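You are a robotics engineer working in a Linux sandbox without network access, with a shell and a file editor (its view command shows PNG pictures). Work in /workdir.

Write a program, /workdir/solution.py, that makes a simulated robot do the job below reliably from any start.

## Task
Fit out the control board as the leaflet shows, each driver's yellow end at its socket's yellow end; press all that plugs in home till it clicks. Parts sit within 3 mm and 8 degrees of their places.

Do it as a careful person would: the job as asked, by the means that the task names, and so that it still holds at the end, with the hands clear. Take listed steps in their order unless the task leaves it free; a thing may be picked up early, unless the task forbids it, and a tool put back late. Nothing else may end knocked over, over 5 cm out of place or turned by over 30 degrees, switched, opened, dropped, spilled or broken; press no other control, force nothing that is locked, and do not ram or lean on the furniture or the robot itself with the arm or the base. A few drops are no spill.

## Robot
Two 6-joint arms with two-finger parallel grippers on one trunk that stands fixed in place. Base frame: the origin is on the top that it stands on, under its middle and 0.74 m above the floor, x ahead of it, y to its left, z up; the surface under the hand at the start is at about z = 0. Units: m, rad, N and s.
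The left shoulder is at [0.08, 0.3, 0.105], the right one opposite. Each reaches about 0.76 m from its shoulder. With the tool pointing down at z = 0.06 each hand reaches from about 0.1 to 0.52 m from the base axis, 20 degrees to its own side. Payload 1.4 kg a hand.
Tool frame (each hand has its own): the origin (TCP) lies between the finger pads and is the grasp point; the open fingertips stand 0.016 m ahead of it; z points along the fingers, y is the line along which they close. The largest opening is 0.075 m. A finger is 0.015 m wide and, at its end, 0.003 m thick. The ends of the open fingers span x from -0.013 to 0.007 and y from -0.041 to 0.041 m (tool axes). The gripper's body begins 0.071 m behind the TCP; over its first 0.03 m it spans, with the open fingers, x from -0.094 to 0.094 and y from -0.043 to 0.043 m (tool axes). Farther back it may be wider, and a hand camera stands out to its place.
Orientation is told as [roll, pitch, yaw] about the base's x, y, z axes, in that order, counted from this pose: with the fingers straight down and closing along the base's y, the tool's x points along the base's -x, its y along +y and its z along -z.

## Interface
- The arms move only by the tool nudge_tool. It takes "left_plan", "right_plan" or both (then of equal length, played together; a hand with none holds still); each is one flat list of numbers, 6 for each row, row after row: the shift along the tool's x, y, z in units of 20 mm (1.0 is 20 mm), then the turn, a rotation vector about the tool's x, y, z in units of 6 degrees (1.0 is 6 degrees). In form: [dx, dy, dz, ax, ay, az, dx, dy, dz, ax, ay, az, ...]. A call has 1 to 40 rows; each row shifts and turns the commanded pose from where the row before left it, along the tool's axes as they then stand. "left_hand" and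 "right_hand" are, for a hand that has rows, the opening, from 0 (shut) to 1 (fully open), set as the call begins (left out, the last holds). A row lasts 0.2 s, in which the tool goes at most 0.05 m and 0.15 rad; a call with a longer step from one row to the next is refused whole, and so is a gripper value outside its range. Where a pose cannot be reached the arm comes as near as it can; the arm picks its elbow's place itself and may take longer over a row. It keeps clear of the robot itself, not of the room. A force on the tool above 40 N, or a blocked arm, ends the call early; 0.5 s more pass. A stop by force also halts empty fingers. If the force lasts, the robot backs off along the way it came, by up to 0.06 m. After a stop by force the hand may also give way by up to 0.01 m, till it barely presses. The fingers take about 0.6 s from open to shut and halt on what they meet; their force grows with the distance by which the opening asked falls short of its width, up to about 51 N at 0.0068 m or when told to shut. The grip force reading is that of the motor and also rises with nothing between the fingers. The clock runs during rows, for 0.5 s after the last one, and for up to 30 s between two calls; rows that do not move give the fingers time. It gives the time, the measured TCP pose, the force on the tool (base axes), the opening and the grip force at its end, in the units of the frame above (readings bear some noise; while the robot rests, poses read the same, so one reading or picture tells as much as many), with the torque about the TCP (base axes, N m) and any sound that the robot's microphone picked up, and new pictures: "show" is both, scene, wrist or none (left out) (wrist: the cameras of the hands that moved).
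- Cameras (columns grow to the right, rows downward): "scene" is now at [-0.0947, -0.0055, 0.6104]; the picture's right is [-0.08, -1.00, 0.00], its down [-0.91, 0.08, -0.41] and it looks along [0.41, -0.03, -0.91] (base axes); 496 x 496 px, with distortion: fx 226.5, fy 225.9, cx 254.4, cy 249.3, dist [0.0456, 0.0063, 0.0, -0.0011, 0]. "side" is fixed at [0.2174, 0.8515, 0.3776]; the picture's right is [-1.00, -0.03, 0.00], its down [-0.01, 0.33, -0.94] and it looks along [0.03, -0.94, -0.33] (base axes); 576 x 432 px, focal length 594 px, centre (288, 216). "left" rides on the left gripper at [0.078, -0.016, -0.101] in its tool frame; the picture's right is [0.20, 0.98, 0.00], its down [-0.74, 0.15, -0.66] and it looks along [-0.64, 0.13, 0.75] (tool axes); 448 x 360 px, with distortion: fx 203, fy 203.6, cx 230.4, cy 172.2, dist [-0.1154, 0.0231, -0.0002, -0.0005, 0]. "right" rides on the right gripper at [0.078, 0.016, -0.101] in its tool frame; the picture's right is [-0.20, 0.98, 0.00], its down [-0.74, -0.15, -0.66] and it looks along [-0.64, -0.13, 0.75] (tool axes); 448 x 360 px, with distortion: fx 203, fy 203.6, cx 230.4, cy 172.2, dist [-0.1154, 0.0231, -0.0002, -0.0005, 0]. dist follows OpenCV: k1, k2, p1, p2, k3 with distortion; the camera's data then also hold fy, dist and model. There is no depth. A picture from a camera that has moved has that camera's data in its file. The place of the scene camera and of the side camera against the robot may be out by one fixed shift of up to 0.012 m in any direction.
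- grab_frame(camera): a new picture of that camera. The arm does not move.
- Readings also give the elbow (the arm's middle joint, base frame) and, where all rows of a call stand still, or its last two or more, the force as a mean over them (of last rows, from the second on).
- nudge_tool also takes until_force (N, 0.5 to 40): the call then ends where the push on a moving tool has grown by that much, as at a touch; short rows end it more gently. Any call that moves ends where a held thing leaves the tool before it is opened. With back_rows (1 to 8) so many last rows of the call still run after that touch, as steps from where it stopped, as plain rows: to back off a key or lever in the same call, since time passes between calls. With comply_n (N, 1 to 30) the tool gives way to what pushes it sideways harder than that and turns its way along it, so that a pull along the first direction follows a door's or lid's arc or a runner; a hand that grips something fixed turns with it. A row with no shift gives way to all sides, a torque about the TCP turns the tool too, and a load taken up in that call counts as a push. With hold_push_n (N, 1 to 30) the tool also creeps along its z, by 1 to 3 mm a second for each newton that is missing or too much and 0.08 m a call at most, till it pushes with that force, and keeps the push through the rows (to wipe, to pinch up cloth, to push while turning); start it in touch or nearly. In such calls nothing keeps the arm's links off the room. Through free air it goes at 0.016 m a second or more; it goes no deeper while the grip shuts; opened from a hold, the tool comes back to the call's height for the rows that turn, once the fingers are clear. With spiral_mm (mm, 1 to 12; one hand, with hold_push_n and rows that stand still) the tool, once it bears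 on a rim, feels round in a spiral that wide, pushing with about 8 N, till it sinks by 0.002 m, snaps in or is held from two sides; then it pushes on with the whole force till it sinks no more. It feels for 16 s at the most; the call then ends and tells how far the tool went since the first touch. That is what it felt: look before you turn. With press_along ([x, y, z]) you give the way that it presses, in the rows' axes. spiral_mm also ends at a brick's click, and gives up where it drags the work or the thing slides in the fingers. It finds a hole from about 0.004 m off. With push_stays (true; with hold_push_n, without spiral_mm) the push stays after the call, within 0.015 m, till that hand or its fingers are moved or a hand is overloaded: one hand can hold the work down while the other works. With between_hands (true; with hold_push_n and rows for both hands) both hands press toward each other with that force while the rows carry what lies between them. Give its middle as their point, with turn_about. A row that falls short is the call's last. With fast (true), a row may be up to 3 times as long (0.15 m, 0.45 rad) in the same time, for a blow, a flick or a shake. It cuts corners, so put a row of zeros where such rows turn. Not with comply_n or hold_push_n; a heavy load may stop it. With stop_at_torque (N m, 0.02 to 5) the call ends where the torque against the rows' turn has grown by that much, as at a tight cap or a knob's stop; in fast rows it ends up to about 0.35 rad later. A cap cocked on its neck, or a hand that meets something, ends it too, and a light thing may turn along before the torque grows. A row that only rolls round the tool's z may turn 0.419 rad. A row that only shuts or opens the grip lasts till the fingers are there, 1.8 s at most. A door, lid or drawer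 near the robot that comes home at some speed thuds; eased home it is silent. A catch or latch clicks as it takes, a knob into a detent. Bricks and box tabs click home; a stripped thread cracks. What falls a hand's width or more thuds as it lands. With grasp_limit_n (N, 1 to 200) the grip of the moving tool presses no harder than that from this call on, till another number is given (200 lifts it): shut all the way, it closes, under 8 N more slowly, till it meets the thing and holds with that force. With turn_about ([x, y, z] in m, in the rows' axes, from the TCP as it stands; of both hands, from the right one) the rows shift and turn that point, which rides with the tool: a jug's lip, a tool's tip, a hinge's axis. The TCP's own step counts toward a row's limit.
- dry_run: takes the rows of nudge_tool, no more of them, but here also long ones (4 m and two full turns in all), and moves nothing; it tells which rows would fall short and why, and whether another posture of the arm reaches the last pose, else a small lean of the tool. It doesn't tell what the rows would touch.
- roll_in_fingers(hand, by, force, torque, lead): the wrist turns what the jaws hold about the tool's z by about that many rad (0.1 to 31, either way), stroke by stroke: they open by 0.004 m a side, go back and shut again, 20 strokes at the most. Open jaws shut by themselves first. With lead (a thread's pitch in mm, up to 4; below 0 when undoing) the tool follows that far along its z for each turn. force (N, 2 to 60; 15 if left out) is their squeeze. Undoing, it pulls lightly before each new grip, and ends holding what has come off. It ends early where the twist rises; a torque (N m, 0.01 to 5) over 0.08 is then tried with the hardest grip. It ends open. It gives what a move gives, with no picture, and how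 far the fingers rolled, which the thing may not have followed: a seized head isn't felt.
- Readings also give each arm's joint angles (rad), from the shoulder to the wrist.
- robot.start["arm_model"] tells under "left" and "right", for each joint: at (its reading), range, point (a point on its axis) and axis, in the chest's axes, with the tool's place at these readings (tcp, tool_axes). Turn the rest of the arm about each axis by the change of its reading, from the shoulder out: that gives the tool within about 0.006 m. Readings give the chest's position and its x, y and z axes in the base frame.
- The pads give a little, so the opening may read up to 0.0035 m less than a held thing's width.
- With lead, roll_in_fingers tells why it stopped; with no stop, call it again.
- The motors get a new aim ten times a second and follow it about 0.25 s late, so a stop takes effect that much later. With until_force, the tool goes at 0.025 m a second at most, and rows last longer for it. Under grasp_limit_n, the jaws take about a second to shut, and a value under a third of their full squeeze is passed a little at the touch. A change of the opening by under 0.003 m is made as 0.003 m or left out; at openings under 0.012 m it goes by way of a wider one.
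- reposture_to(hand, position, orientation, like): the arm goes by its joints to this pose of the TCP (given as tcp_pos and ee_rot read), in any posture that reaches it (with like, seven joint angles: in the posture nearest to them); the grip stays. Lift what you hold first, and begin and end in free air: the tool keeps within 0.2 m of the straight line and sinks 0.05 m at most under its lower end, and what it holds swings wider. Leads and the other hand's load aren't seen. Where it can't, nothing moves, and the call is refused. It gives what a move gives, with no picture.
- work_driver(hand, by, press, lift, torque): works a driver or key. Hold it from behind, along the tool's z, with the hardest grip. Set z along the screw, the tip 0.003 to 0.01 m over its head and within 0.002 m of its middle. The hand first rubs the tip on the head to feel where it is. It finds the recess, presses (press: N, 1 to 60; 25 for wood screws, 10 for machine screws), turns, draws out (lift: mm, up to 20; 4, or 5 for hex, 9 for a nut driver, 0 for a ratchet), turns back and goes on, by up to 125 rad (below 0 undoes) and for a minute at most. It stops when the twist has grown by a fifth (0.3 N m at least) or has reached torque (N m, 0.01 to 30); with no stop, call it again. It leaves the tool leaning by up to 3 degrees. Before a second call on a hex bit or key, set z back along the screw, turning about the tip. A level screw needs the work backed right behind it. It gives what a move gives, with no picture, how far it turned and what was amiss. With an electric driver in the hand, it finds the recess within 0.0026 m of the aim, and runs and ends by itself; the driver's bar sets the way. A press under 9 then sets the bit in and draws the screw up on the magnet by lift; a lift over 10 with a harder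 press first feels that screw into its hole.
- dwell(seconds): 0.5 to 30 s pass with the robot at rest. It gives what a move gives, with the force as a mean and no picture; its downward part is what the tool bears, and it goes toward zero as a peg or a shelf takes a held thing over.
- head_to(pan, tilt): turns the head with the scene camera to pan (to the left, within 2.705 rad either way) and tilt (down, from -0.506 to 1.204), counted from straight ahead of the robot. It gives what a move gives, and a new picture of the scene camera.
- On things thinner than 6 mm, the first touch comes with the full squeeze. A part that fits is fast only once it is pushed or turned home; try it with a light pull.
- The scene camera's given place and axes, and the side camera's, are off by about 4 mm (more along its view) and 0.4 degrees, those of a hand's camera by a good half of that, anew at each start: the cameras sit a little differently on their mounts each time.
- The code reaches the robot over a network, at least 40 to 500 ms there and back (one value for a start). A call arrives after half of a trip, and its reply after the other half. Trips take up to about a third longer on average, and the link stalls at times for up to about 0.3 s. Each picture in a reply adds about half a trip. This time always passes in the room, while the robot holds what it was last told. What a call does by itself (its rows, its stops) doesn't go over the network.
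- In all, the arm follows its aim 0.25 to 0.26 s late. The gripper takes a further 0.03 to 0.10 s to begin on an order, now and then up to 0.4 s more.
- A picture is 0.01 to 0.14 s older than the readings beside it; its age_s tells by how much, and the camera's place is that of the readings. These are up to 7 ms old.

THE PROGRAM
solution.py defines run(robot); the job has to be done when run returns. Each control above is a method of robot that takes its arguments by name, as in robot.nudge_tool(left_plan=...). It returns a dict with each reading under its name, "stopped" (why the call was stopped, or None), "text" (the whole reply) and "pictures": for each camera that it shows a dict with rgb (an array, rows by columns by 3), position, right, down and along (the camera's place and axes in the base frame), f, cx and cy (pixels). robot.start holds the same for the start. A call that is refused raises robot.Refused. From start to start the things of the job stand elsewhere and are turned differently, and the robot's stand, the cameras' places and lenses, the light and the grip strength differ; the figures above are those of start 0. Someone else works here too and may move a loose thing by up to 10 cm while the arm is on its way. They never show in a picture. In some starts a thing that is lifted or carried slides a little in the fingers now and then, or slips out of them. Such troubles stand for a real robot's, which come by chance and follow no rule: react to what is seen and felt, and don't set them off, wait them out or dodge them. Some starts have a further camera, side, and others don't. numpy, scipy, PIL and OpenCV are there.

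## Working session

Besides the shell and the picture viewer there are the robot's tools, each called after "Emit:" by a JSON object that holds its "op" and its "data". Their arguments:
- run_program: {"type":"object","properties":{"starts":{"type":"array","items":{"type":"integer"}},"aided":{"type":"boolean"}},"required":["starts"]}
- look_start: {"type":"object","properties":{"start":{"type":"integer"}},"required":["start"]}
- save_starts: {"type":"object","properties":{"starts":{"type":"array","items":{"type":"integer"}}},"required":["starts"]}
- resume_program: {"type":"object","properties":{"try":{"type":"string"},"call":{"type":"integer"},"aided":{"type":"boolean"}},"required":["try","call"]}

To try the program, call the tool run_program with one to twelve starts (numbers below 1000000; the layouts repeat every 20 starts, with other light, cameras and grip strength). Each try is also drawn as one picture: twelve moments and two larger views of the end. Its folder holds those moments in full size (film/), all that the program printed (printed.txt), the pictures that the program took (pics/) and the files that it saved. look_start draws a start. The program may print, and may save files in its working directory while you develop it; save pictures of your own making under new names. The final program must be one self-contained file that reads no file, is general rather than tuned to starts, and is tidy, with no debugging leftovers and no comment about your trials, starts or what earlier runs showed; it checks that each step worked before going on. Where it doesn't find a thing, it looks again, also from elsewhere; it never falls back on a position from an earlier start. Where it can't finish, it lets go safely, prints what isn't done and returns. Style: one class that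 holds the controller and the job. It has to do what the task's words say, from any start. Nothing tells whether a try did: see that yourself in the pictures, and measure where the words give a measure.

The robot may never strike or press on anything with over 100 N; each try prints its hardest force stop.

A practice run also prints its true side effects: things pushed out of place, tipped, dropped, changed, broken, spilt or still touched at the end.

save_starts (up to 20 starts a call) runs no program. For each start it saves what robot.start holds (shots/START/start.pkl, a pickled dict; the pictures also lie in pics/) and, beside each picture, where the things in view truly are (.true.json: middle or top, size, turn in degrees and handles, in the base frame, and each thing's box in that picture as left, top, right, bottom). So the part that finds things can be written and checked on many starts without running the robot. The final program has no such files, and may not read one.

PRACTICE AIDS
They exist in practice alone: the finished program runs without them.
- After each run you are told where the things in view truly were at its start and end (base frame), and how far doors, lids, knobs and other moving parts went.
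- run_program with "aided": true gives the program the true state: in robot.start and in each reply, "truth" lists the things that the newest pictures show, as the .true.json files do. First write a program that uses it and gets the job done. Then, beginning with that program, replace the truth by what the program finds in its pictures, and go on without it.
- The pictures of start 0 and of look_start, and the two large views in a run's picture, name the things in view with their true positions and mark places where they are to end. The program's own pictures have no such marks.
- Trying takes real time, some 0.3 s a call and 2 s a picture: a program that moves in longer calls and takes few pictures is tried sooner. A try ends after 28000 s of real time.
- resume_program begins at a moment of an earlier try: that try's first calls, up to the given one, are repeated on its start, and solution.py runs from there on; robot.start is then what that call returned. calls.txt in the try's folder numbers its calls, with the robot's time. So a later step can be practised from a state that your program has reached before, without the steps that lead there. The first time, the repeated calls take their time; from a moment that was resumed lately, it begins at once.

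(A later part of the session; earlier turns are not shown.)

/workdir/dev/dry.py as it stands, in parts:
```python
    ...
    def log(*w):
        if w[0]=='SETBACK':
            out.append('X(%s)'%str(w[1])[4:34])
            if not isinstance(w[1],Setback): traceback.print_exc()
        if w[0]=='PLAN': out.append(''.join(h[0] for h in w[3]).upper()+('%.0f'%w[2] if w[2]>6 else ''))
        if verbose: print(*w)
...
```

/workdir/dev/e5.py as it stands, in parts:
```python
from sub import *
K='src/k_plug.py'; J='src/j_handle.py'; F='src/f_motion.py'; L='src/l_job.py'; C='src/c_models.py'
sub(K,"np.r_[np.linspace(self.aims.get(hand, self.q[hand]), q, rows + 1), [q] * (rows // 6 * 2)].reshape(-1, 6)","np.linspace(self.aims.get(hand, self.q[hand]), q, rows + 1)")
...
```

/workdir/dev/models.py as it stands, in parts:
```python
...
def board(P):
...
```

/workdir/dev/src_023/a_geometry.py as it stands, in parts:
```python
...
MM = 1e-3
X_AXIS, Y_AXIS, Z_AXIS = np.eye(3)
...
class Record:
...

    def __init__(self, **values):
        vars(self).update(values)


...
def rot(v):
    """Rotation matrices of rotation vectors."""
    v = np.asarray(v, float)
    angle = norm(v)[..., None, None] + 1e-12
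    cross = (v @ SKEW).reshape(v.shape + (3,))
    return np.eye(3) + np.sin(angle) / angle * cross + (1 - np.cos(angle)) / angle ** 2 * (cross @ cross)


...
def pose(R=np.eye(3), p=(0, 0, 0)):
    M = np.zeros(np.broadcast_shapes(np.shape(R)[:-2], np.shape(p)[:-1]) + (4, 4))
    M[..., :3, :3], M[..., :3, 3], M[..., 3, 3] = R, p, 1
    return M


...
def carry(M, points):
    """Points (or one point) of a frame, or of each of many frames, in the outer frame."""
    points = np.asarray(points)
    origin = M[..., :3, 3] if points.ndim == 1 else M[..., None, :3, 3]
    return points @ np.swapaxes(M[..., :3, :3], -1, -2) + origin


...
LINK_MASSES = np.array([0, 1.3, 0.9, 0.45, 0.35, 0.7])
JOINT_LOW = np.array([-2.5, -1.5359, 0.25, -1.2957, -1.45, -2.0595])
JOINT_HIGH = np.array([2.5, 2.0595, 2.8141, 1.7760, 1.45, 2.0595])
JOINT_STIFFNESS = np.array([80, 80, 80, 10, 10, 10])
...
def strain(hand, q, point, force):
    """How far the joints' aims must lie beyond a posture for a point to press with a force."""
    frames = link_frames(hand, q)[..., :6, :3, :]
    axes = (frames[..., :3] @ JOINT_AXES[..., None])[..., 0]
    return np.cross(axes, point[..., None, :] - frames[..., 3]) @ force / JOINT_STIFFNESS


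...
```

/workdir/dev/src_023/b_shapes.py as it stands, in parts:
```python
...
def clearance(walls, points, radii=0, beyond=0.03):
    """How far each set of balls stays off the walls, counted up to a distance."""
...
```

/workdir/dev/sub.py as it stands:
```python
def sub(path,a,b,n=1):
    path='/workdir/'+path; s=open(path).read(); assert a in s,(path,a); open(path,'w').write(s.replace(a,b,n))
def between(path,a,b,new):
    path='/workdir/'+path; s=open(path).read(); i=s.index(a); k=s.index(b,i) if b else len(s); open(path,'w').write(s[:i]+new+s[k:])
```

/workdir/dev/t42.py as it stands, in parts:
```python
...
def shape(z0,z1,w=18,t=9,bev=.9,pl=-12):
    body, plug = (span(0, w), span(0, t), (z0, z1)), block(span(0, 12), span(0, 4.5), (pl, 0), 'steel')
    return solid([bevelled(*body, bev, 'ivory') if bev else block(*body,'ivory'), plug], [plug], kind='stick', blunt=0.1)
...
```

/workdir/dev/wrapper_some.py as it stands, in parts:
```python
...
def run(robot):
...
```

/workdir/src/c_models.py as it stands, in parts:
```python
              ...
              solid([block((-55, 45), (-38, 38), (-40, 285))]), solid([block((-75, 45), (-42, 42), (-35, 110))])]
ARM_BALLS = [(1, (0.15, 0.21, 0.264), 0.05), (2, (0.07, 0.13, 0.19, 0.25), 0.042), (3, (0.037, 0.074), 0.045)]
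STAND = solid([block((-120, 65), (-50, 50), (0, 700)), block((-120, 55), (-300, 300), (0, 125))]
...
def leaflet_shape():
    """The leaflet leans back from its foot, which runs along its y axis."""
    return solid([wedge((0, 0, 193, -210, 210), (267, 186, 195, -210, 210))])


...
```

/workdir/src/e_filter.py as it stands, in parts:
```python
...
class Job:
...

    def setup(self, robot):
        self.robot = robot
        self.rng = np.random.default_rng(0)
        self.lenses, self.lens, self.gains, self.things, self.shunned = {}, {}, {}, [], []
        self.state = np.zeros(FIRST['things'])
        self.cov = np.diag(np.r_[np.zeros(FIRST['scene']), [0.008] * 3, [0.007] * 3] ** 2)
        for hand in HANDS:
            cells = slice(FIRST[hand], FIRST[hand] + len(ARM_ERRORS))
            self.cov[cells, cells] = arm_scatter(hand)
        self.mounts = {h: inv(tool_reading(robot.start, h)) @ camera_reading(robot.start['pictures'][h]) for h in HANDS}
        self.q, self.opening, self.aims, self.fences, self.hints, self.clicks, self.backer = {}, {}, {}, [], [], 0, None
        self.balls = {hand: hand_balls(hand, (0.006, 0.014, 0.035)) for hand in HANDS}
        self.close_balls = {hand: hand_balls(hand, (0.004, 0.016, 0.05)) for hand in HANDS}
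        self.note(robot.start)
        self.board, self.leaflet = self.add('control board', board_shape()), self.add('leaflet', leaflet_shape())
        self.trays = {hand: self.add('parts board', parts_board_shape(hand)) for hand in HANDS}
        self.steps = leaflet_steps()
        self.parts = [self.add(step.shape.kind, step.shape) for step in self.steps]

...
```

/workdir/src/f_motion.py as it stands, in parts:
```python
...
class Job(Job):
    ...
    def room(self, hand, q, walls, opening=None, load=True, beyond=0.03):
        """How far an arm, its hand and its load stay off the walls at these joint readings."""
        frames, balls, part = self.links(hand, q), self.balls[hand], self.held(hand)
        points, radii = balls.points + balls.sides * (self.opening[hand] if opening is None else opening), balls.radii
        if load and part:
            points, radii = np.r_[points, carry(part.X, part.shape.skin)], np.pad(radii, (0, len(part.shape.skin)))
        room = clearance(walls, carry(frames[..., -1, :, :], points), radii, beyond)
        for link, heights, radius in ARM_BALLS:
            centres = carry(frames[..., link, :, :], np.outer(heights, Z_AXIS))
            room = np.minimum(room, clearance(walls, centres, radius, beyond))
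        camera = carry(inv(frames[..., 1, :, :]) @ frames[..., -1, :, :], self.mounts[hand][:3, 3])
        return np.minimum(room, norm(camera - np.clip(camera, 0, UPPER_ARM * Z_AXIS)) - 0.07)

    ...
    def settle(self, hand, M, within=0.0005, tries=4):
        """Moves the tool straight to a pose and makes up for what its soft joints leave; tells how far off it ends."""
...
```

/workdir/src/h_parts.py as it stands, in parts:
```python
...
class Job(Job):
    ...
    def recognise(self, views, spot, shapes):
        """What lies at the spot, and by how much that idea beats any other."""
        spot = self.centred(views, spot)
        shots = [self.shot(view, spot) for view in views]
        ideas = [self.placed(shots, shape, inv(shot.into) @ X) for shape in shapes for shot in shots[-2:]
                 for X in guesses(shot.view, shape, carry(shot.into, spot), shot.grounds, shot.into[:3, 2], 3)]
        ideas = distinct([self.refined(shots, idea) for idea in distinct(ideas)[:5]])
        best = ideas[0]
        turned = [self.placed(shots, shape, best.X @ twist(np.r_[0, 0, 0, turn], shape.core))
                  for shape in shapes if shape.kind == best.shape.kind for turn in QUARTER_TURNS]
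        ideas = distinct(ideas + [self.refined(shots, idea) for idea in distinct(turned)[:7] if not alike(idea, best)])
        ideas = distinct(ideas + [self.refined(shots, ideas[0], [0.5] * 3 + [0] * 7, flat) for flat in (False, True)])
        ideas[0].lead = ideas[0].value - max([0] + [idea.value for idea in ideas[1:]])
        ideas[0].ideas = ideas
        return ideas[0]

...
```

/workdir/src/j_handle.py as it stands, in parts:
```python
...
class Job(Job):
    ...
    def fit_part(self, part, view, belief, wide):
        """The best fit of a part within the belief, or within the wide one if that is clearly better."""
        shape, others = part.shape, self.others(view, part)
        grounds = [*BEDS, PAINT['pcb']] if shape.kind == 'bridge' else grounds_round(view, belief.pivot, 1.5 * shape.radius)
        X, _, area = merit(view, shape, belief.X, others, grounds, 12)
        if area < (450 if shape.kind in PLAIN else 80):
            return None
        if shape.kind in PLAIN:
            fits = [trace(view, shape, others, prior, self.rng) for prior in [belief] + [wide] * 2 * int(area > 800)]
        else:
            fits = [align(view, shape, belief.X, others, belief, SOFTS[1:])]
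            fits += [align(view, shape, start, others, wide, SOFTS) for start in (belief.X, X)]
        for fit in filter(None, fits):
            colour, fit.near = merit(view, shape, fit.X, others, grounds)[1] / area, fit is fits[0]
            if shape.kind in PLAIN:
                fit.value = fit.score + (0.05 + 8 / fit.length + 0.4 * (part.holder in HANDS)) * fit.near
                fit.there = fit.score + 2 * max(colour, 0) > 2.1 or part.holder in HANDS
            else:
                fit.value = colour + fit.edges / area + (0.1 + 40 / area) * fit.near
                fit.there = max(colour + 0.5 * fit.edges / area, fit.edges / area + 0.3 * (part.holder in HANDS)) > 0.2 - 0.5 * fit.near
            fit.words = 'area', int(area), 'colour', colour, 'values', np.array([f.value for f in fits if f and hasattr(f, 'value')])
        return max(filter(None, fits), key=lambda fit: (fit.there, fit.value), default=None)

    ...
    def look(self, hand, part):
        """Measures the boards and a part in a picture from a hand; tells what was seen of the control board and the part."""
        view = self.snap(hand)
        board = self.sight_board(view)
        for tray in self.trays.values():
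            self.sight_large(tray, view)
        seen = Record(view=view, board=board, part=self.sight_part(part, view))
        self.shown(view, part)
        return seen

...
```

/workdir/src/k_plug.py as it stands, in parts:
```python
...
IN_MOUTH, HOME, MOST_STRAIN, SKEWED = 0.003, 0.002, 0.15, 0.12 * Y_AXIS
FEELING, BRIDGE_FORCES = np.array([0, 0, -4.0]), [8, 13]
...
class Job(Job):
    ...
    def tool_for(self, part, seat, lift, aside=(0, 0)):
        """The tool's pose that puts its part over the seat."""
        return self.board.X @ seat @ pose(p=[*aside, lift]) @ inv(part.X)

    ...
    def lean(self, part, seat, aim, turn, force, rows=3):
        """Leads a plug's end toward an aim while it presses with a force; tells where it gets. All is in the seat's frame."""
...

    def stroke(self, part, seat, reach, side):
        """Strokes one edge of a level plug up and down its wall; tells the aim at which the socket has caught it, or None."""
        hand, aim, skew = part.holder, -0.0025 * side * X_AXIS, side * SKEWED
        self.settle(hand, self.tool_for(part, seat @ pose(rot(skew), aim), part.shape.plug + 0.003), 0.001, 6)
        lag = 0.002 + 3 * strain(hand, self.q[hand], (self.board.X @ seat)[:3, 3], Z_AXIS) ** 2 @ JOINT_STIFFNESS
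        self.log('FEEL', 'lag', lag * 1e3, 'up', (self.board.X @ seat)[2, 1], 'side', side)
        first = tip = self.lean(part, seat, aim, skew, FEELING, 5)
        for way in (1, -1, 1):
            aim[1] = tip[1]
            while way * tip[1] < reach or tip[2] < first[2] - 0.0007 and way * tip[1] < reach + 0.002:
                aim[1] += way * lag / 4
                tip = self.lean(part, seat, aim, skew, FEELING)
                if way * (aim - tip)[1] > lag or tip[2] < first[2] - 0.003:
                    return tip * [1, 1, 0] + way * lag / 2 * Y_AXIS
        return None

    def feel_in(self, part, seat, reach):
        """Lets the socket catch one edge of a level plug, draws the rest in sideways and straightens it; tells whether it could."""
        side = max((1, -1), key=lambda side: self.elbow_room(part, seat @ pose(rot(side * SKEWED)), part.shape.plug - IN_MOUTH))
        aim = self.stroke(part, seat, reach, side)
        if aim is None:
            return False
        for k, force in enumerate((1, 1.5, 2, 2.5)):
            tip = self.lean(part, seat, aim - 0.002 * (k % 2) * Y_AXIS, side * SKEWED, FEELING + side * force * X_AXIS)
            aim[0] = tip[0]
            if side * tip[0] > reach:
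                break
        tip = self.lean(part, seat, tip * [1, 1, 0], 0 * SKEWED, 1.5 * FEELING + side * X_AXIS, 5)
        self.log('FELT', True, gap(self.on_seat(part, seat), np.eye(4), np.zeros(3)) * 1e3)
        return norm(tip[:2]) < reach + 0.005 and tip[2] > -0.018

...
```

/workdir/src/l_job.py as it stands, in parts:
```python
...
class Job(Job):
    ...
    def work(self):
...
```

```bash
cd /workdir/dev; cat > e6.py <<'EOF'
from sub import *
between('src/k_plug.py', "    def stroke(", "    def feel_in(", '''    def stroke(self, part, seat, reach, side):
        """Strokes one edge of a level plug up and down its wall; tells the aim at which the socket has caught it, or None."""
        hand, mouth, aim, skew = part.holder, self.board.X @ seat, -0.0025 * side * X_AXIS, side * SKEWED
        self.settle(hand, self.tool_for(part, seat @ pose(rot(skew), aim), part.shape.plug + 0.003), 0.001, 6)
        up, lag = np.sign(mouth[2, 1]), 0.002 + 3 * strain(hand, self.q[hand], mouth[:3, 3], Z_AXIS) ** 2 @ JOINT_STIFFNESS
        self.log('FEEL', 'lag', lag * 1e3, 'up', up, 'side', side)
        first = tip = self.lean(part, seat, aim, skew, FEELING, 5)
        for way in (up, -up, up):
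            aim[1], dipped, stalled = tip[1], False, False
            while not stalled and way * tip[1] < reach + 0.0025 * way * up + 0.002 * dipped:
                aim[1] += way * lag / 4
                tip = self.lean(part, seat, aim, skew, FEELING)
                dipped, stalled = tip[2] < first[2] - 0.0007, way * (aim - tip)[1] > lag
                # On the way down it may also be the table that stops the hand.
                if stalled and (way == up or dipped) or tip[2] < first[2] - 0.003:
                    return tip * [1, 1, 0] + way * lag / 2 * Y_AXIS
        return None

''')
sub('src/c_models.py', "(267, 186, 195, -210, 210)", "(267, 150, 195, -210, 210)")
sub('src/a_geometry.py', "[-2.5, -1.5359, 0.25,", "[-2.5, -1.5359, 0.42,")
sub('src/c_models.py', "ARM_BALLS = [(1, (0.15, 0.21, 0.264), 0.05), (2, (0.07, 0.13, 0.19, 0.25), 0.042), (3, (0.037, 0.074), 0.045)]",
 "ARM_BALLS = [(1, np.outer((0.15, 0.21, 0.264), Z_AXIS), 0.05), (2, np.outer((0.07, 0.13, 0.19, 0.25), Z_AXIS), 0.042),\n"
 "             (3, np.array([(0, 0, 37), (0, 0, 74), (-22, 0, 72)]) * MM, 0.045)]")
sub('src/f_motion.py', """        for link, heights, radius in ARM_BALLS:
            centres = carry(frames[..., link, :, :], np.outer(heights, Z_AXIS))
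            room = np.minimum(room, clearance(walls, centres, radius, beyond))
""", """        for link, centres, radius in ARM_BALLS:
            room = np.minimum(room, clearance(walls, carry(frames[..., link, :, :], centres), radius, beyond))
""")
EOF
python3 e6.py; cat dry.py; cat wrapper_full.py
```

```text
"""Planning-only run: true poses, no pictures, presses always click."""
from fake import *
import importlib,time,traceback,runpy
if os.environ.get('BUILT'): globals().update(runpy.run_path(os.environ['BUILT']))
else: from l_job import *
cv2.setNumThreads(1)
def dry(n,seed=0,verbose=False):
    f=Fake(n,seed); j=Job(); j.setup(f); j.rng=np.random.default_rng(seed); j.state[:54]=f.j.state[:54]; f.picture=lambda name:None; out=[]
    def log(*w):
        if w[0]=='SETBACK':
            out.append('X(%s)'%str(w[1])[4:34])
            if not isinstance(w[1],Setback): traceback.print_exc()
        if w[0]=='PLAN': out.append(''.join(h[0] for h in w[3]).upper()+('%.0f'%w[2] if w[2]>6 else ''))
        if verbose: print(*w)
    j.log=log; T={t.name:t for t in f.j.things}; j.place(j.board,T['control board'].X,0)
    j.balance('scene',f.st['pictures']['scene']); j.find_leaflet(j.view_of('scene',f.st['pictures']['scene']))
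    for h in HANDS: j.view_of(h,f.st['pictures'][h])
    for t in f.j.things:
        if t.name=='parts board': j.place(j.trays['left' if t.X[1,3]>j.board.X[1,3] else 'right'],t.X,0)
    free=[t for t in f.j.things if hasattr(t.shape,'kind') and getattr(t.shape,'plug',None)]; twin={}
    for p in j.parts:
        t=[t for t in free if t.shape.kind==p.shape.kind and t.shape.colour==p.shape.colour]
        if t: free.remove(t[0]); twin[id(p)]=t[0]
    def find(shape):
        for p in j.parts:
            if p.X is None and id(p) in twin:
                t=twin[id(p)]; X=f.j.where(t); t.X,t.holder=X,None; j.lay(p,X); t.X=p.X
        if not any(p.shape is shape and p.X is not None and p.holder is None for p in j.parts): raise Setback('not in the truth')
    def look(hand,part):
        j.nudge(hand); t=twin[id(part)]
        if part.holder in HANDS and t.holder==part.holder: part.X=t.X.copy()
        return Record(board=True,part=True,view=None)
    def push(part,travel,forces):
        j.slide(part.holder,shifted(j.tool(part.holder),-j.where(part)[:3,2]*(travel if forces[-1]<6 else part.shape.plug-.001)))
        j.clicks+=forces[-1]>6 and part.shape.kind!='bridge'
    j.find_parts,j.look,j.push,j.press,j.snap,j.sight_board=find,look,push,lambda *a:None,lambda h:None,lambda v:True
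    j.wedged=lambda *a:False; feel=j.feel_in; rock=j.rock_in; tries=[0]
    def lean(part,seat,aim,turn,force,rows=3):
        X=j.board.X@seat@pose(rot(turn),aim); j.slide(part.holder,X@pose(p=part.shape.plug*Z_AXIS)@inv(part.X))
        tries[0]+=force[2]<-7; j.clicks+=tries[0]==14
        return j.tip_of(part,seat)*[1,0,1]
    j.lean=lean
    j.first_look=lambda:True; j.fence_in(0); fit=j.fit
    def fit2(step):
        if step.part is None: out.append('|'+step.name.split()[0][:4]); fit(step)
    j.fit=fit2; t0=time.process_time()
    import io,contextlib
    with contextlib.redirect_stdout(sys.stdout if verbose else io.StringIO()): j.work()
    print(n,'undone',[s.name for s in j.steps if s.part is None],'sim %d cpu %d'%(f.t,time.process_time()-t0),' '.join(out)[:900],flush=True)
if __name__=='__main__':
    for n in sys.argv[1:]: dry(int(n)%20,int(n)//20,bool(os.environ.get('V')))
import sys,os,shutil
if not os.path.exists('src'): shutil.copytree('/workdir/src','src',ignore=shutil.ignore_patterns('__pycache__'))
sys.path[:0]=['/workdir/dev']
from rec import *
sys.path.insert(0,os.path.abspath('src'))
from l_job import *
import resource
class Enough(BaseException): pass
def run(robot):
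    cv2.setNumThreads(1); robot=Recorder(robot); j=Job(); j.setup(robot); logger(j); shower(j); events(j); fit=j.fit; log=j.log; n=[0]
    def fit_saved(step):
        if step.part is None:
            save(j,f'job_{robot.n}.pkl'); j.log('STEP',step.name); fit(step)
    def counted(*w):
        log(*w); n[0]+=w[0]=='SETBACK'
        if w[0]=='SETBACK' and not isinstance(w[1],Setback): import traceback; log('BUG',traceback.format_exc())
        if n[0]>26 or j.reply["time_s"]>3000 or os.path.exists('/workdir/STOP'): raise Enough
    j.fit=fit_saved; j.log=counted
    try: j.work()
    except Enough: print('cut short')
    save(j,'job_end.pkl')
    print('cpu %d s, %d MB'%(time.process_time(),resource.getrusage(0).ru_maxrss/1024))
```

```bash
cd /workdir; cat src/d_vision.py
```

```text
from c_models import *


# ---------------------------------------------------------------- drawing

def lens_of(f, fy, cx, cy, dist, size):
    """A camera's optics, with the rays of its pixels at single and double density."""
    lens = Record(K=np.array([[f, 0, cx], [0, fy, cy], [0, 0, 1]]), f=f, dist=np.array(dist, float), size=size, rays={})
    for fine in (1, 2):
        col, row = np.meshgrid(np.arange(size[0] * fine), np.arange(size[1] * fine))
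        jitter = (np.stack([row, col], -1) * 0.381966 % 1 - 0.5) * (fine > 1)
        rays = rays_of(lens, (np.stack([col, row], -1) + 0.5 + jitter) / fine - 0.5).astype(F32)
        lens.rays[fine] = rays[..., 0].copy(), rays[..., 1].copy()
    (uy, ux), (vy, vx) = map(np.gradient, lens.rays[1])
    lens.stretch = np.stack([vy, -uy, -vx, ux], -1) / (ux * vy - uy * vx)[..., None]
    lens.widest = 1.05 * float(np.hypot(*lens.rays[1]).max())
    return lens


def rays_of(lens, px):
    px = np.asarray(px, float)
    flat = cv2.undistortPointsIter(px.reshape(-1, 1, 2), lens.K, lens.dist, None, None, (1, 12, 0))
    return np.concatenate([flat.reshape(px.shape), np.ones(px.shape[:-1] + (1,))], -1)


def pixels(lens, P):
    depth = np.maximum(P[..., 2], 1e-3)
    x, y = P[..., 0] / depth, P[..., 1] / depth
    r2 = np.minimum(x * x + y * y, lens.widest ** 2)
    k1, k2, p1, p2, k3 = lens.dist
    gain = 1 + r2 * (k1 + r2 * (k2 + r2 * k3))
    return np.stack([lens.K[0, 0] * (x * gain + p2 * r2) + lens.K[0, 2],
                     lens.K[1, 1] * (y * gain + p1 * r2) + lens.K[1, 2]], -1)


def in_picture(lens, px, border=0):
    return ((px >= border) & (px <= np.subtract(lens.size, 1 + border))).all(-1)


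def flow(lens, P, pivot):
    """Pixels of camera points, and how they move with a twist about the pivot."""
    px = pixels(lens, P)
    return px, np.moveaxis(pixels(lens, carry(twist(np.eye(6) * 1e-4, pivot), P)) - px, 0, -1) / 1e-4


def window_of(lens, P, pad):
    px = pixels(lens, P)
    return np.clip([px.min(0) - pad, px.max(0) + pad + 1], 0, lens.size).astype(int)


def crop(image, window, fine=1):
    (x0, y0), (x1, y1) = window * fine
    return image[y0:y1, x0:x1]


def blur(image, sigma):
    return cv2.GaussianBlur(image, (0, 0), sigma).reshape(image.shape) if sigma > 0 else image


def halved(image):
    small = cv2.resize(image, (image.shape[1] // 2, image.shape[0] // 2), interpolation=cv2.INTER_AREA)
    return small.reshape(small.shape[:2] + image.shape[2:])


def render(lens, window, shape, X, others=()):
    """Keys and inverse depth of a shape at double density; other shapes hide it. X leads into the camera's frame."""
    U, V = (crop(g, window, 2) for g in lens.rays[2])
    nearness, keys = np.zeros(U.shape, F32), np.zeros(U.shape, np.uint8)
    for rank, (body, Y) in enumerate([(shape, X), *others]):
        if rank == 1:
            screen = np.where(nearness > 0, nearness * (1 + 0.001 * nearness), np.inf)
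        verts = carry(Y, body.verts)
        px = pixels(lens, verts)
        low, high = np.minimum.reduceat(px, body.firsts), np.maximum.reduceat(px, body.firsts)
        pad = 1 + np.minimum(((high - low).max(1, keepdims=True) / 45) ** 2, 200)
        boxes = np.clip(2 * (np.stack([low - pad, high + pad + 1], 1) - window[0]), 0, U.shape[::-1]).astype(int)
        shown = (boxes[:, 1] > boxes[:, 0]).all(1) & (np.maximum.reduceat(verts[:, 2], body.firsts) > 0.01)
        for k in np.flatnonzero(shown):
            p, box = body.pieces[k], boxes[k]
            normals = p.normals @ Y[:3, :3].T
            d = p.offsets + normals @ Y[:3, 3]
            planes = (normals / np.where(abs(d) < 1e-9, 1e-9, d)[:, None]).astype(F32)
            u, v, far = crop(U, box), crop(V, box), crop(screen if rank else nearness, box).copy()
            near, ids = np.full(u.shape, np.inf, F32), np.ones(u.shape, np.uint8)
            for a, front, key in zip(planes, d < 0, p.ids):
                w = a[0] * u + a[1] * v + a[2]
                if not front:
                    np.maximum(far, w, out=far)
                    continue
                if not rank:
                    np.copyto(ids, key, where=w < near)
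                np.minimum(near, w, out=near)
            hit = (near > far) & (d < 0).any()
            np.copyto(crop(keys, box), ids, where=hit)
            if not rank:
                np.copyto(crop(nearness, box), near, where=hit)
    return keys, nearness


# ---------------------------------------------------------------- fitting a shape to a picture

def filled_in(values, weight, sigma):
    """A smooth estimate of the values from the weighted pixels, taken from farther off where there are none."""
    rows, cols = weight.shape
    sums = blur(np.concatenate([values * weight[..., None], weight[..., None]], -1), sigma)
    wide = cv2.resize(blur(cv2.resize(sums, (cols // 3 + 1, rows // 3 + 1)), sigma), (cols, rows))
    sums = sums + 0.02 * wide + 1e-4 * wide.mean((0, 1))
    return sums[..., :-1] / (sums[..., -1:] + 1e-12)


def compare(view, shape, X, others, pivot, soft):
    """Normal equations for the twist that brings the drawn shape onto the picture; shades are fitted along."""
    lens, sigma = view.lens, np.hypot(view.blur, soft)
    window = window_of(lens, carry(X, shape.verts), 6 + 3 * soft)
    if np.diff(window, axis=0).min() < 8:
        return None
    keys, nearness = render(lens, window, shape, X, others)
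    shown = np.flatnonzero(np.bincount(keys.ravel(), minlength=3)[2:]) + 2
    cover = np.stack([blur(halved((keys == k).astype(F32)), sigma) for k in (0, 1, *shown)], -1)
    back, known, cover = cover[..., 0], np.clip(1 - 8 * cover[..., 1], 0, 1), cover[..., 2:]
    image = blur(crop(view.rgb, window), soft)
    moments = np.concatenate([image, (image * image).sum(-1, keepdims=True)], -1)
    ground = filled_in(moments, known * (back > 0.97), 1.5 + soft)
    unrest, ground = np.maximum(ground[..., 3] - (ground[..., :3] ** 2).sum(-1), 0), ground[..., :3]
    weight = known * (back < 0.97) / (1 + back * back * unrest / 300)
    used = weight > 0
    if (used & (back < 0.5)).sum() < 12:
        return None

    a, y, trust, paints = cover[used], (image - back[..., None] * ground)[used], weight[used], shape.colours[shown]
    gain = ((a @ paints * y).sum() + 1) / (((a @ paints) ** 2).sum() + 1)
    stiffness = 1.5 + 15 * soft
    for _ in range(2):
        aw = a.T * trust
        colours = np.linalg.solve(aw @ a + stiffness * np.eye(len(shown)), aw @ y + stiffness * gain * paints)
        trust = weight[used] / (1 + ((y - a @ colours) ** 2).sum(1) / 1500)
    drawn = cover @ colours.astype(F32) + back[..., None] * ground
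    rest = image - drawn
    for k in np.flatnonzero((weight[used] @ a > 150) & (soft < 1)):
        drawn += cover[..., k, None] * filled_in(rest, known * cover[..., k] ** 4 + F32(1e-6), 3 + soft)
    rest = image - drawn
    error = (rest * rest).sum(-1)

    gx, gy = (cv2.Sobel(drawn, -1, *d, ksize=1) / 2 for d in ((1, 0), (0, 1)))
    noise = 60 + 0.02 * (gx * gx + gy * gy).sum(-1)
    near = cv2.dilate(nearness, np.ones((int(4 * sigma + 2) | 1,) * 2, np.uint8))[1::2, 1::2]
    used &= near > 0
    u, v = (crop(g, window)[used][:, None] for g in lens.rays[1])
    near, stretch, gx, gy = near[used][:, None], crop(lens.stretch, window)[used], gx[used], gy[used]
    gu, gv = gx * stretch[:, :1] + gy * stretch[:, 2:3], gx * stretch[:, 1:2] + gy * stretch[:, 3:]
    pull = -np.stack([gu, gv, -gu * u - gv * v], -1) * near[..., None]
    lever = np.stack([u, v, 1 + 0 * u], -1) / near[..., None] - pivot
    J = np.concatenate([pull, np.cross(lever, pull)], -1).reshape(-1, 6)
    Jw = J.T * np.repeat((weight / (noise + blur(error, 1.0)))[used], 3)
    info, pull = Jw @ J, Jw @ rest[used].ravel()
    # Neighbouring pixels err alike, so no fit is believed to better than a part of a pixel.
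    sharpness = np.trace(info[:2, :2]) / 2 * (norm(pivot) / lens.f) ** 2
    scale = 1 / (4 + sharpness * (shape.blunt * (1 + soft)) ** 2)
    misfit, plain = np.log1p(error / noise), np.log1p(((image - blur(image, 1.5 + soft)) ** 2).sum(-1) / 60)
    return Record(info=info * scale, pull=pull * scale, cost=float((weight * misfit).sum() / weight.sum()),
                  edges=float((known * (back < 0.995) * (plain - misfit)).sum()))


def align(view, shape, X, others, belief, softs):
    """The pose near X that best fits both the picture and the belief, with the last normal equations."""
    firmness, fit = np.linalg.inv(belief.cov), None
    for soft, steps in softs:
        for _ in range(steps):
            fit = compare(view, shape, X, others, belief.pivot, soft)
            if fit is None:
                return None
            fit.X = X
            step = np.linalg.solve(fit.info + firmness, fit.pull - firmness @ gap(X, belief.X, belief.pivot))
            X = twist(1.4 * step, belief.pivot) @ X
            if step @ fit.info @ step < 0.3:
                break
    return fit


def align_all(shots, shape, X, softs, tilt=0.4):
    """Fits a shape in the base frame to several pictures, each of whose cameras may be slightly off."""
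    firm, loose = np.linalg.inv(scatter(0.0008, 0.005)), np.linalg.inv(scatter(0.008, [tilt, tilt, 0.4]))
    start, poses = X, [X] * len(shots)
    for soft in softs:
        pivot, terms = carry(X, shape.middle), []
        total, pull = loose.copy(), -loose @ gap(X, start, pivot)
        for shot, Y in zip(shots, poses):
            fit = compare(shot.view, shape, shot.into @ Y, shot.others, carry(shot.into, pivot), soft)
            axes, off = np.kron(np.eye(2), shot.into[:3, :3]), gap(Y, X, pivot)
            info, own = (axes.T @ fit.info @ axes, fit.pull @ axes) if fit else (0 * firm, 0 * off)
            give = np.linalg.inv(info + firm)
            total += firm @ give @ info
            pull += firm @ give @ (own + info @ off)
            terms.append((give, own - firm @ off))
        step = np.linalg.solve(total, pull)
        poses = [twist(1.4 * give @ (own + firm @ step), pivot) @ Y for (give, own), Y in zip(terms, poses)]
        X = twist(1.4 * step, pivot) @ X
    return X, poses, np.linalg.inv(total)


def traits(rgb):
    grey = rgb.mean(-1, keepdims=True)
    return np.concatenate([(rgb[..., :2] - rgb[..., 1:]) * (110 / (grey + 35)), 45 * np.log(grey + 18)], -1)


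def outline(lens, shape, X, others):
    """Points of a shape where its paints are seen to end, in its own frame, and their normals in the picture."""
    window = window_of(lens, carry(X, shape.verts), 4)
    if np.diff(window, axis=0).min() < 4:
        return [], []
    keys, nearness = render(lens, window, shape, X, others)
    masks, free = shape.named[keys], cv2.erode((keys != 1).astype(np.uint8), np.ones((5, 5), np.uint8), borderValue=0) > 0
    inner = cv2.erode(masks, cv2.getStructuringElement(cv2.MORPH_CROSS, (3, 3))).reshape(masks.shape)
    edge = np.nonzero((masks > inner) & free[..., None])
    normals = -unit(np.stack([slope[edge] for slope in np.gradient(blur(masks, 1.5), axis=(1, 0))], -1) + 1e-9)
    px = (np.c_[edge[1], edge[0]] + 0.5 + 0.5 * normals) / 2 - 0.5 + window[0]
    return (carry(inv(X), rays_of(lens, px) / nearness[edge[:2]][:, None]), normals) if len(px) else ([], [])


def trace(view, shape, others, belief, rng):
    """The pose within the belief at which a shape's outline lies best on the picture's edges, whatever its shading."""
    look, firmness, best, cov = traits(view.rgb), np.linalg.inv(belief.cov), np.zeros(6), 2 * belief.cov
    for soft, count in ((1.5, 2400), (1.0, 1200), (0.6, 1000), (0.4, 800), (0.4, 800)):
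        points, normals = outline(view.lens, shape, twist(best, belief.pivot) @ belief.X, others)
        length = len(points) / 2
        if length < 20:
            return None
        points, normals = points[::len(points) // 150 + 1], normals[::len(points) // 150 + 1]
        tries = np.r_[[best], rng.multivariate_normal(best, cov, count, method='eigh')]
        px = pixels(view.lens, carry(twist(tries, belief.pivot) @ belief.X, points)).astype(F32)
        slope = sum(cv2.remap(slope, px, None, cv2.INTER_LINEAR) * n[:, None]
                    for slope, n in zip(np.gradient(blur(look, soft), axis=(1, 0)), normals.T.astype(F32)))
        strength = np.log1p((slope * slope).sum(-1) / 4)
        score = strength.mean(1) - 0.01 * (tries @ firmness * tries).sum(1)
        top = np.argsort(-score)[:count // 40]
        best = tries[top[0]]
        cov = (tries[top] - best).T @ (tries[top] - best) / len(top) + belief.cov / 500
    X = twist(tries[top[:5]].mean(0), belief.pivot) @ belief.X
    J = np.einsum('ni,nij->nj', normals, flow(view.lens, carry(X, points), belief.pivot)[1])
    weight = np.minimum(strength[top[0]] / 4, 1) ** 2 / len(points) / (0.15 ** 2 + 4 / length)
    return Record(X=X, score=score[top[0]] - 0.012 * best @ firmness @ best, length=length, info=J.T * weight @ J, pull=np.zeros(6))


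def peak_offset(before, at, after):
    return (before - after) / (2 * (before - 2 * at + after) - 1e-9)


def lock(view, shape, X, others, cov, pivot, reach):
    """Moves a large shape onto the picture by matching patches round its marks; also tells how many of how many agree."""
    lens = view.lens
    keys, _ = render(lens, np.array([(0, 0), lens.size]), shape, X, others)
    colours = shape.colours * np.array([1 if k[1] in (5, -1) else 0.6 for k in shape.keys], F32)[:, None]
    hidden, want = halved((keys == 1).astype(F32)), traits(blur(halved(colours[keys]), 0.8))
    have = cv2.copyMakeBorder(traits(blur(view.rgb, 0.5)), *[reach] * 4, cv2.BORDER_REPLICATE)
    marks, found, tried = carry(X, shape.marks), [], 0
    for mark, px in zip(marks, pixels(lens, marks)):
        if mark[2] < 0.03 or not in_picture(lens, px, 3):
            continue
        window = window_of(lens, mark[None], np.clip(0.015 * lens.f / mark[2], 5, 22))
        if crop(hidden, window).mean() > 0.1:
            continue
        tried += 1
        match = cv2.matchTemplate(crop(have, window + [[0], [2 * reach]]), crop(want, window), cv2.TM_CCOEFF_NORMED)
        j, i = np.unravel_index(match.argmax(), match.shape)
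        if match[j, i] > 0.4 and 0 < i < 2 * reach and 0 < j < 2 * reach:
            offset = i + peak_offset(*match[j, i - 1:i + 2]), j + peak_offset(*match[j - 1:j + 2, i])
            found.append([*mark, *(px + offset - reach)])
    if len(found) < 3:
        return X, 0, tried
    marks, seen = np.hsplit(np.array(found), [3])
    px, J = flow(lens, marks, pivot)
    firmness = np.linalg.inv(cov)
    picks = np.random.default_rng(0).random((150, len(marks))).argsort()[:, :3]
    At = J[picks].reshape(-1, 6, 6).transpose(0, 2, 1)
    steps = np.linalg.solve(At @ At.transpose(0, 2, 1) + firmness, At @ (seen - px)[picks].reshape(-1, 6, 1))[..., 0]
    error = ((seen - px - np.einsum('nij,kj->kni', J, steps)) ** 2).sum(-1)
    step = steps[np.argmin(np.minimum(error, 6).sum(1) + 0.3 * (steps @ firmness * steps).sum(1))]
    for _ in range(5):
        px, J = flow(lens, carry(twist(step, pivot), marks), pivot)
        error = ((seen - px) ** 2).sum(-1)
        Jw = J / (1 + error[:, None, None] / 1.5) ** 2
        step += np.linalg.solve(np.einsum('nij,nik->jk', Jw, J) + firmness,
                                np.einsum('nij,ni->j', Jw, seen - px) - firmness @ step)
    return twist(step, pivot) @ X, int((error < 2).sum()), tried


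# ---------------------------------------------------------------- finding a shape by its colours

def unlikeness(look, colour, shadow):
    """How unlike the traits of each pixel are to a colour, lit or in shadow at some cost; from 0 to 2.5."""
    least = 2.5
    for shade, cost in ((np.array(colour), 0), (np.multiply(colour, [0.5, 0.44, 0.37]) + [7, 5, 3], shadow)):
        own = traits(shade.astype(F32))
        vivid = np.r_[own[:2] - 11, 0]
        spread = np.diag([3.3, 3.3, 12]) ** 2 + np.outer(vivid, vivid) / 20
        off = (look - own) @ np.linalg.cholesky(np.linalg.inv(spread)).astype(F32)
        least = np.minimum(least, cost + 1.2 * np.log1p((off * off).sum(-1) / 3))
    return least


def evidence(rgb, paints, grounds):
    """How much each pixel speaks for each paint rather than for one of the background colours."""
    look = traits(rgb)
    ground = np.min([unlikeness(look, colour, 0.8) for colour in grounds], 0)
    signs = np.stack([ground - unlikeness(look, PAINT[paint], 0.2) for paint in paints], -1)
    if 'steel' in paints:  # It mirrors the other paints.
        steel = signs[..., paints.index('steel')]
        np.maximum(steel, signs.max(-1) - 0.4, out=steel)
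    return signs


def grounds_round(view, spot, radius):
    """The main colours in a ring round a camera point."""
    ring = spin(Z_AXIS, np.arange(48) * np.pi / 24)[:, None, :, 0] * radius * np.array([1.05, 1.2, 1.35, 1.5])[:, None]
    px = np.clip(pixels(view.lens, spot + ring @ facing(spot).T), 0, np.subtract(view.lens.size, 1)).astype(int)
    samples = view.rgb[px[..., 1], px[..., 0]].reshape(-1, 3)
    cv2.setRNGSeed(0)
    _, labels, colours = cv2.kmeans(samples, 4, None, (1, 8, 0), 2, cv2.KMEANS_PP_CENTERS)
    return colours[np.bincount(labels.ravel(), minlength=4) > 0.12 * len(samples)] + 1


def stencils_of(shape, size=28, count=160):
    """Where a shape's paints show from many sides."""
    if shape.stencils is None:
        cell = 2.15 * shape.radius / size
        lens = lens_of(0.2 / cell, 0.2 / cell, size / 2 - 0.5, size / 2 - 0.5, np.zeros(5), (size, size))
        k = np.arange(count)
        sides = np.swapaxes(spin(Z_AXIS, k * 2.399963) @ spin(Y_AXIS, np.arccos(1 - (2 * k + 1) / count)), 1, 2)
        window = np.array([(0, 0), lens.size])
        keys = [render(lens, window, shape, pose(R, 0.2 * Z_AXIS - R @ shape.middle))[0] for R in sides]
        masks = np.array([halved(shape.named[k]).ravel() for k in keys])
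        shape.stencils = Record(size=size, cell=cell, sides=sides, masks=masks)
    return shape.stencils


def guesses(view, shape, spot, grounds, up, keep, turns=24, slack=6):
    """Likely poses of a shape whose middle is near a camera point; those that lie flat are favoured."""
    stencils = stencils_of(shape)
    size, wide = stencils.size, stencils.size + 2 * slack
    steps = (np.arange(wide) - wide / 2 + 0.5) * stencils.cell
    plane = np.stack([*np.meshgrid(steps, steps), np.zeros((wide, wide))], -1).reshape(-1, 3)
    rolls = facing(spot) @ spin(Z_AXIS, np.arange(turns) * 2 * np.pi / turns)
    points = carry(pose(rolls, spot), plane).reshape(-1, 3)
    window = window_of(view.lens, points, 2)
    if np.diff(window, axis=0).min() < 4:
        return []
    signs = evidence(crop(view.rgb, window), shape.names, grounds) * crop(view.open, window)[..., None]
    signs = blur(signs, 0.5 * stencils.cell * view.lens.f / norm(spot))
    px = (pixels(view.lens, points) - window[0]).astype(F32).reshape(-1, wide, 2)
    patches = np.stack([cv2.remap(s.copy(), px, None, cv2.INTER_LINEAR) for s in np.moveaxis(signs, -1, 0)], -1)
    patches = patches.reshape(turns, wide, wide, -1)
    shifts = np.array([(i, j) for i in range(0, 2 * slack + 1, 2) for j in range(0, 2 * slack + 1, 2)])
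    scores = np.stack([patches[:, j:j + size, i:i + size].reshape(turns, -1) @ stencils.masks.T for i, j in shifts])
    centres = carry(pose(rolls, spot), np.pad(shifts[scores.argmax(0)] - slack, [(0, 0), (0, 0), (0, 1)]) * stencils.cell)
    R, scores = (rolls[:, None] @ stencils.sides).reshape(-1, 3, 3), scores.max(0).ravel()
    scores = scores + 0.15 * abs(scores.max()) * abs(up @ R).max(1) ** 8
    found = []
    for _ in range(keep):
        k = scores.argmax()
        found.append(pose(R[k], centres.reshape(-1, 3)[k] - R[k] @ shape.middle))
        for twin in shape.twins:
            scores[(R * (R[k] @ twin[:3, :3])).sum((1, 2)) > 1 + 2 * np.cos(0.6)] = -np.inf
    return found


def merit(view, shape, X, others, grounds, reach=0):
    """The best shift of a shape in the picture within reach, the evidence for it, and the pixels it covers."""
    window = window_of(view.lens, carry(X, shape.verts), 2)
    if np.diff(window, axis=0).min() < 4:
        return X, 0, 0
    masks = halved(shape.named[render(view.lens, window, shape, X, others)[0]])
    wide = window + [[-reach], [reach]]
    inside = np.clip(wide, 0, view.lens.size)
    signs = evidence(crop(view.rgb, inside), shape.names, grounds) * crop(view.open, inside)[..., None]
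    signs = np.pad(signs, [*abs(wide - inside).T[::-1], (0, 0)])
    match = sum(cv2.matchTemplate(signs[..., k], masks[..., k], cv2.TM_CCORR) for k in range(masks.shape[-1]))
    j, i = np.unravel_index(match.argmax(), match.shape)
    middle = carry(X, shape.middle)
    ray = rays_of(view.lens, pixels(view.lens, middle) + (i - reach, j - reach))
    return shifted(X, unit(ray) * norm(middle) - middle), float(match[j, i]), float(masks.sum())


PLAN_CELL, PLAN_LOW, PLAN_HIGH = 0.003, np.array([0, -0.7]), np.array([0.8, 0.7])


def plan_pixels(view, camera, height):
    """For the cells of a level grid over the table: their pixels, and whether the picture shows them."""
    x, y = np.meshgrid(*map(np.arange, PLAN_LOW, PLAN_HIGH, [PLAN_CELL] * 2))
    P = carry(inv(camera), np.stack([x, y, np.full(x.shape, height)], -1).reshape(-1, 3)).reshape(x.shape + (3,))
    px = pixels(view.lens, P).astype(F32)
    shown = in_picture(view.lens, px, 1) & (norm(P[..., :2]) < view.lens.widest * P[..., 2])
    return px * shown[..., None], shown * cv2.remap(view.open, px * shown[..., None], None, cv2.INTER_LINEAR)


def plan_of(views, height, paints, grounds):
    """The evidence for each paint on a level grid, as the mean over pictures given with their cameras."""
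    total, weight = 0, 0.05
    for view, camera in views:
        px, shown = plan_pixels(view, camera, height)
        signs = evidence(cv2.remap(view.rgb, px, None, cv2.INTER_LINEAR), paints, grounds)
        total, weight = total + signs * shown[..., None], weight + shown[..., None]
    return (total / weight).astype(F32)


def plan_search(plan, shape, paints, yaws, lying=np.eye(3)):
    """For each turn about the vertical: how well a shape's top view fits the plan at best, and its pose there."""
    size = 2 * int(shape.radius / PLAN_CELL) + 3
    lens = lens_of(5 / PLAN_CELL, 5 / PLAN_CELL, size // 2, size // 2, np.zeros(5), (size, size))
    top_view = pose(DOWN @ lying, 5 * Z_AXIS - DOWN @ lying @ shape.middle)
    masks = halved(shape.named[render(lens, np.array([(0, 0), lens.size]), shape, top_view)[0]])[:, ::-1]
    found = []
    for yaw in yaws:
        turn = cv2.getRotationMatrix2D((size // 2, size // 2), -np.degrees(yaw), 1)
        match = sum(cv2.filter2D(plan[..., k], -1, cv2.warpAffine(masks[..., shape.names.index(paint)], turn, (size, size)),
                                 borderType=cv2.BORDER_CONSTANT) for k, paint in enumerate(paints))
        j, i = np.unravel_index(match.argmax(), match.shape)
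        R = spin(Z_AXIS, yaw) @ lying
        origin = PLAN_LOW + np.array([i, j]) * PLAN_CELL - (R @ shape.middle)[:2]
        found.append((float(match[j, i]), pose(R, [*origin, -(shape.verts @ R[2]).min()])))
    return sorted(found, key=lambda f: -f[0])
```

```bash
cd /workdir/dev; (python3 dry.py 17 16 12 > /tmp/dry_a.txt 2>&1 &) ; cat > build.py <<'EOF'
"""Joins /workdir/src into one file, without the logging."""
import ast,glob,re,sys
def debugging(n):
    if isinstance(n,ast.Expr) and isinstance(n.value,ast.Call) and ast.unparse(n.value.func) in ('self.log','self.shown'): return True
    if isinstance(n,ast.Assign) and ast.unparse(n.targets[0]) in ('fit.words','ideas[0].ideas'): return True
    if isinstance(n,ast.FunctionDef) and n.name in ('log','shown'): return True
    return isinstance(n,ast.If) and not n.orelse and all(map(debugging,n.body))
head,body=[],[]
for path in sorted(glob.glob('/workdir/src/[a-l]_*.py')):
    text=open(path).read(); lines=text.split('\n'); tree=ast.parse(text); drop=set()
    for n in ast.walk(tree):
        if debugging(n) or isinstance(n,ast.ImportFrom) and n.names[0].name=='*': drop|=set(range(n.lineno-1,n.end_lineno))
    job=next((n for n in tree.body if isinstance(n,ast.ClassDef) and n.name=='Job'),None)
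    cut=job.lineno-1 if job else len(lines)
    head.append('\n'.join(l for k,l in enumerate(lines[:cut]) if k not in drop).strip('\n'))
    if job: body.append('\n'.join(l for k,l in enumerate(lines) if k>=cut+bool(body) and k not in drop).strip('\n'))
out='\n\n\n'.join(h for h in head if h)+'\n\n\n'+'\n\n'.join(body)+'\n\n\ndef run(robot):\n    cv2.setNumThreads(1)\n    Job(robot).work()\n'
out=out.replace('def setup(self, robot):','def __init__(self, robot):')
out=re.sub(r'\n{3,}(    def )',r'\n\n\1',out)
open(sys.argv[1] if len(sys.argv)>1 else '/workdir/built.py','w').write(out)
tree=ast.parse(out); print(len(out.split('\n')),'lines;',sum(len(l)>120 for l in out.split('\n')),'over 120')
names=[n.id for n in ast.walk(tree) if isinstance(n,ast.Name) and isinstance(n.ctx,ast.Load)]
attrs=[n.attr for n in ast.walk(tree) if isinstance(n,ast.Attribute) and isinstance(n.ctx,ast.Load)]
for n in tree.body:
    own=[n.name] if isinstance(n,(ast.FunctionDef,ast.ClassDef)) else [t.id for t in ast.walk(n) if isinstance(t,ast.Name) and isinstance(t.ctx,ast.Store)]
    for o in own:
        if o not in names and o!='run': print('unused global',o)
for f in ast.walk(tree):
    if isinstance(f,ast.FunctionDef):
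        if f.name not in names+attrs+['run','__init__']: print('unused function',f.name)
        used={n.id for n in ast.walk(f) if isinstance(n,ast.Name) and isinstance(n.ctx,ast.Load)}
        for o in {n.id for n in ast.walk(f) if isinstance(n,ast.Name) and isinstance(n.ctx,ast.Store)}|{a.arg for a in f.args.args}:
            if o not in used and o not in ('_','self'): print('unused local',f.name,o)
    if isinstance(f,ast.Call) and ast.unparse(f.func) in ('Record','solid'):
        for k in f.keywords:
            if k.arg and k.arg not in attrs: print('unused field',k.arg,f.lineno)
for n in ast.walk(tree):
    if isinstance(n,ast.Attribute) and isinstance(n.ctx,ast.Store) and n.attr not in attrs: print('unused attr',n.attr,n.lineno)
EOF
python3 build.py; awk 'length>120 {print FILENAME":"FNR": "length}' ../src/*.py | cut -d: -f1 | uniq -c; python3 -c "import black" ; python3 -c "import pyflakes"
```

```text
2447 lines; 81 over 120
unused local settle k
unused local refined cov
unused local find_bridge spot
      7 ../src/c_models.py
      5 ../src/d_vision.py
      3 ../src/e_filter.py
      5 ../src/f_motion.py
      5 ../src/g_survey.py
     11 ../src/h_parts.py
     15 ../src/i_grasps.py
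     16 ../src/j_handle.py
     18 ../src/k_plug.py
      4 ../src/l_job.pyTraceback (most recent call last):
  File "<string>", line 1, in <module>
    import black
ModuleNotFoundError: No module named 'black'
Traceback (most recent call last):
  File "<string>", line 1, in <module>
    import pyflakes
ModuleNotFoundError: No module named 'pyflakes'
```

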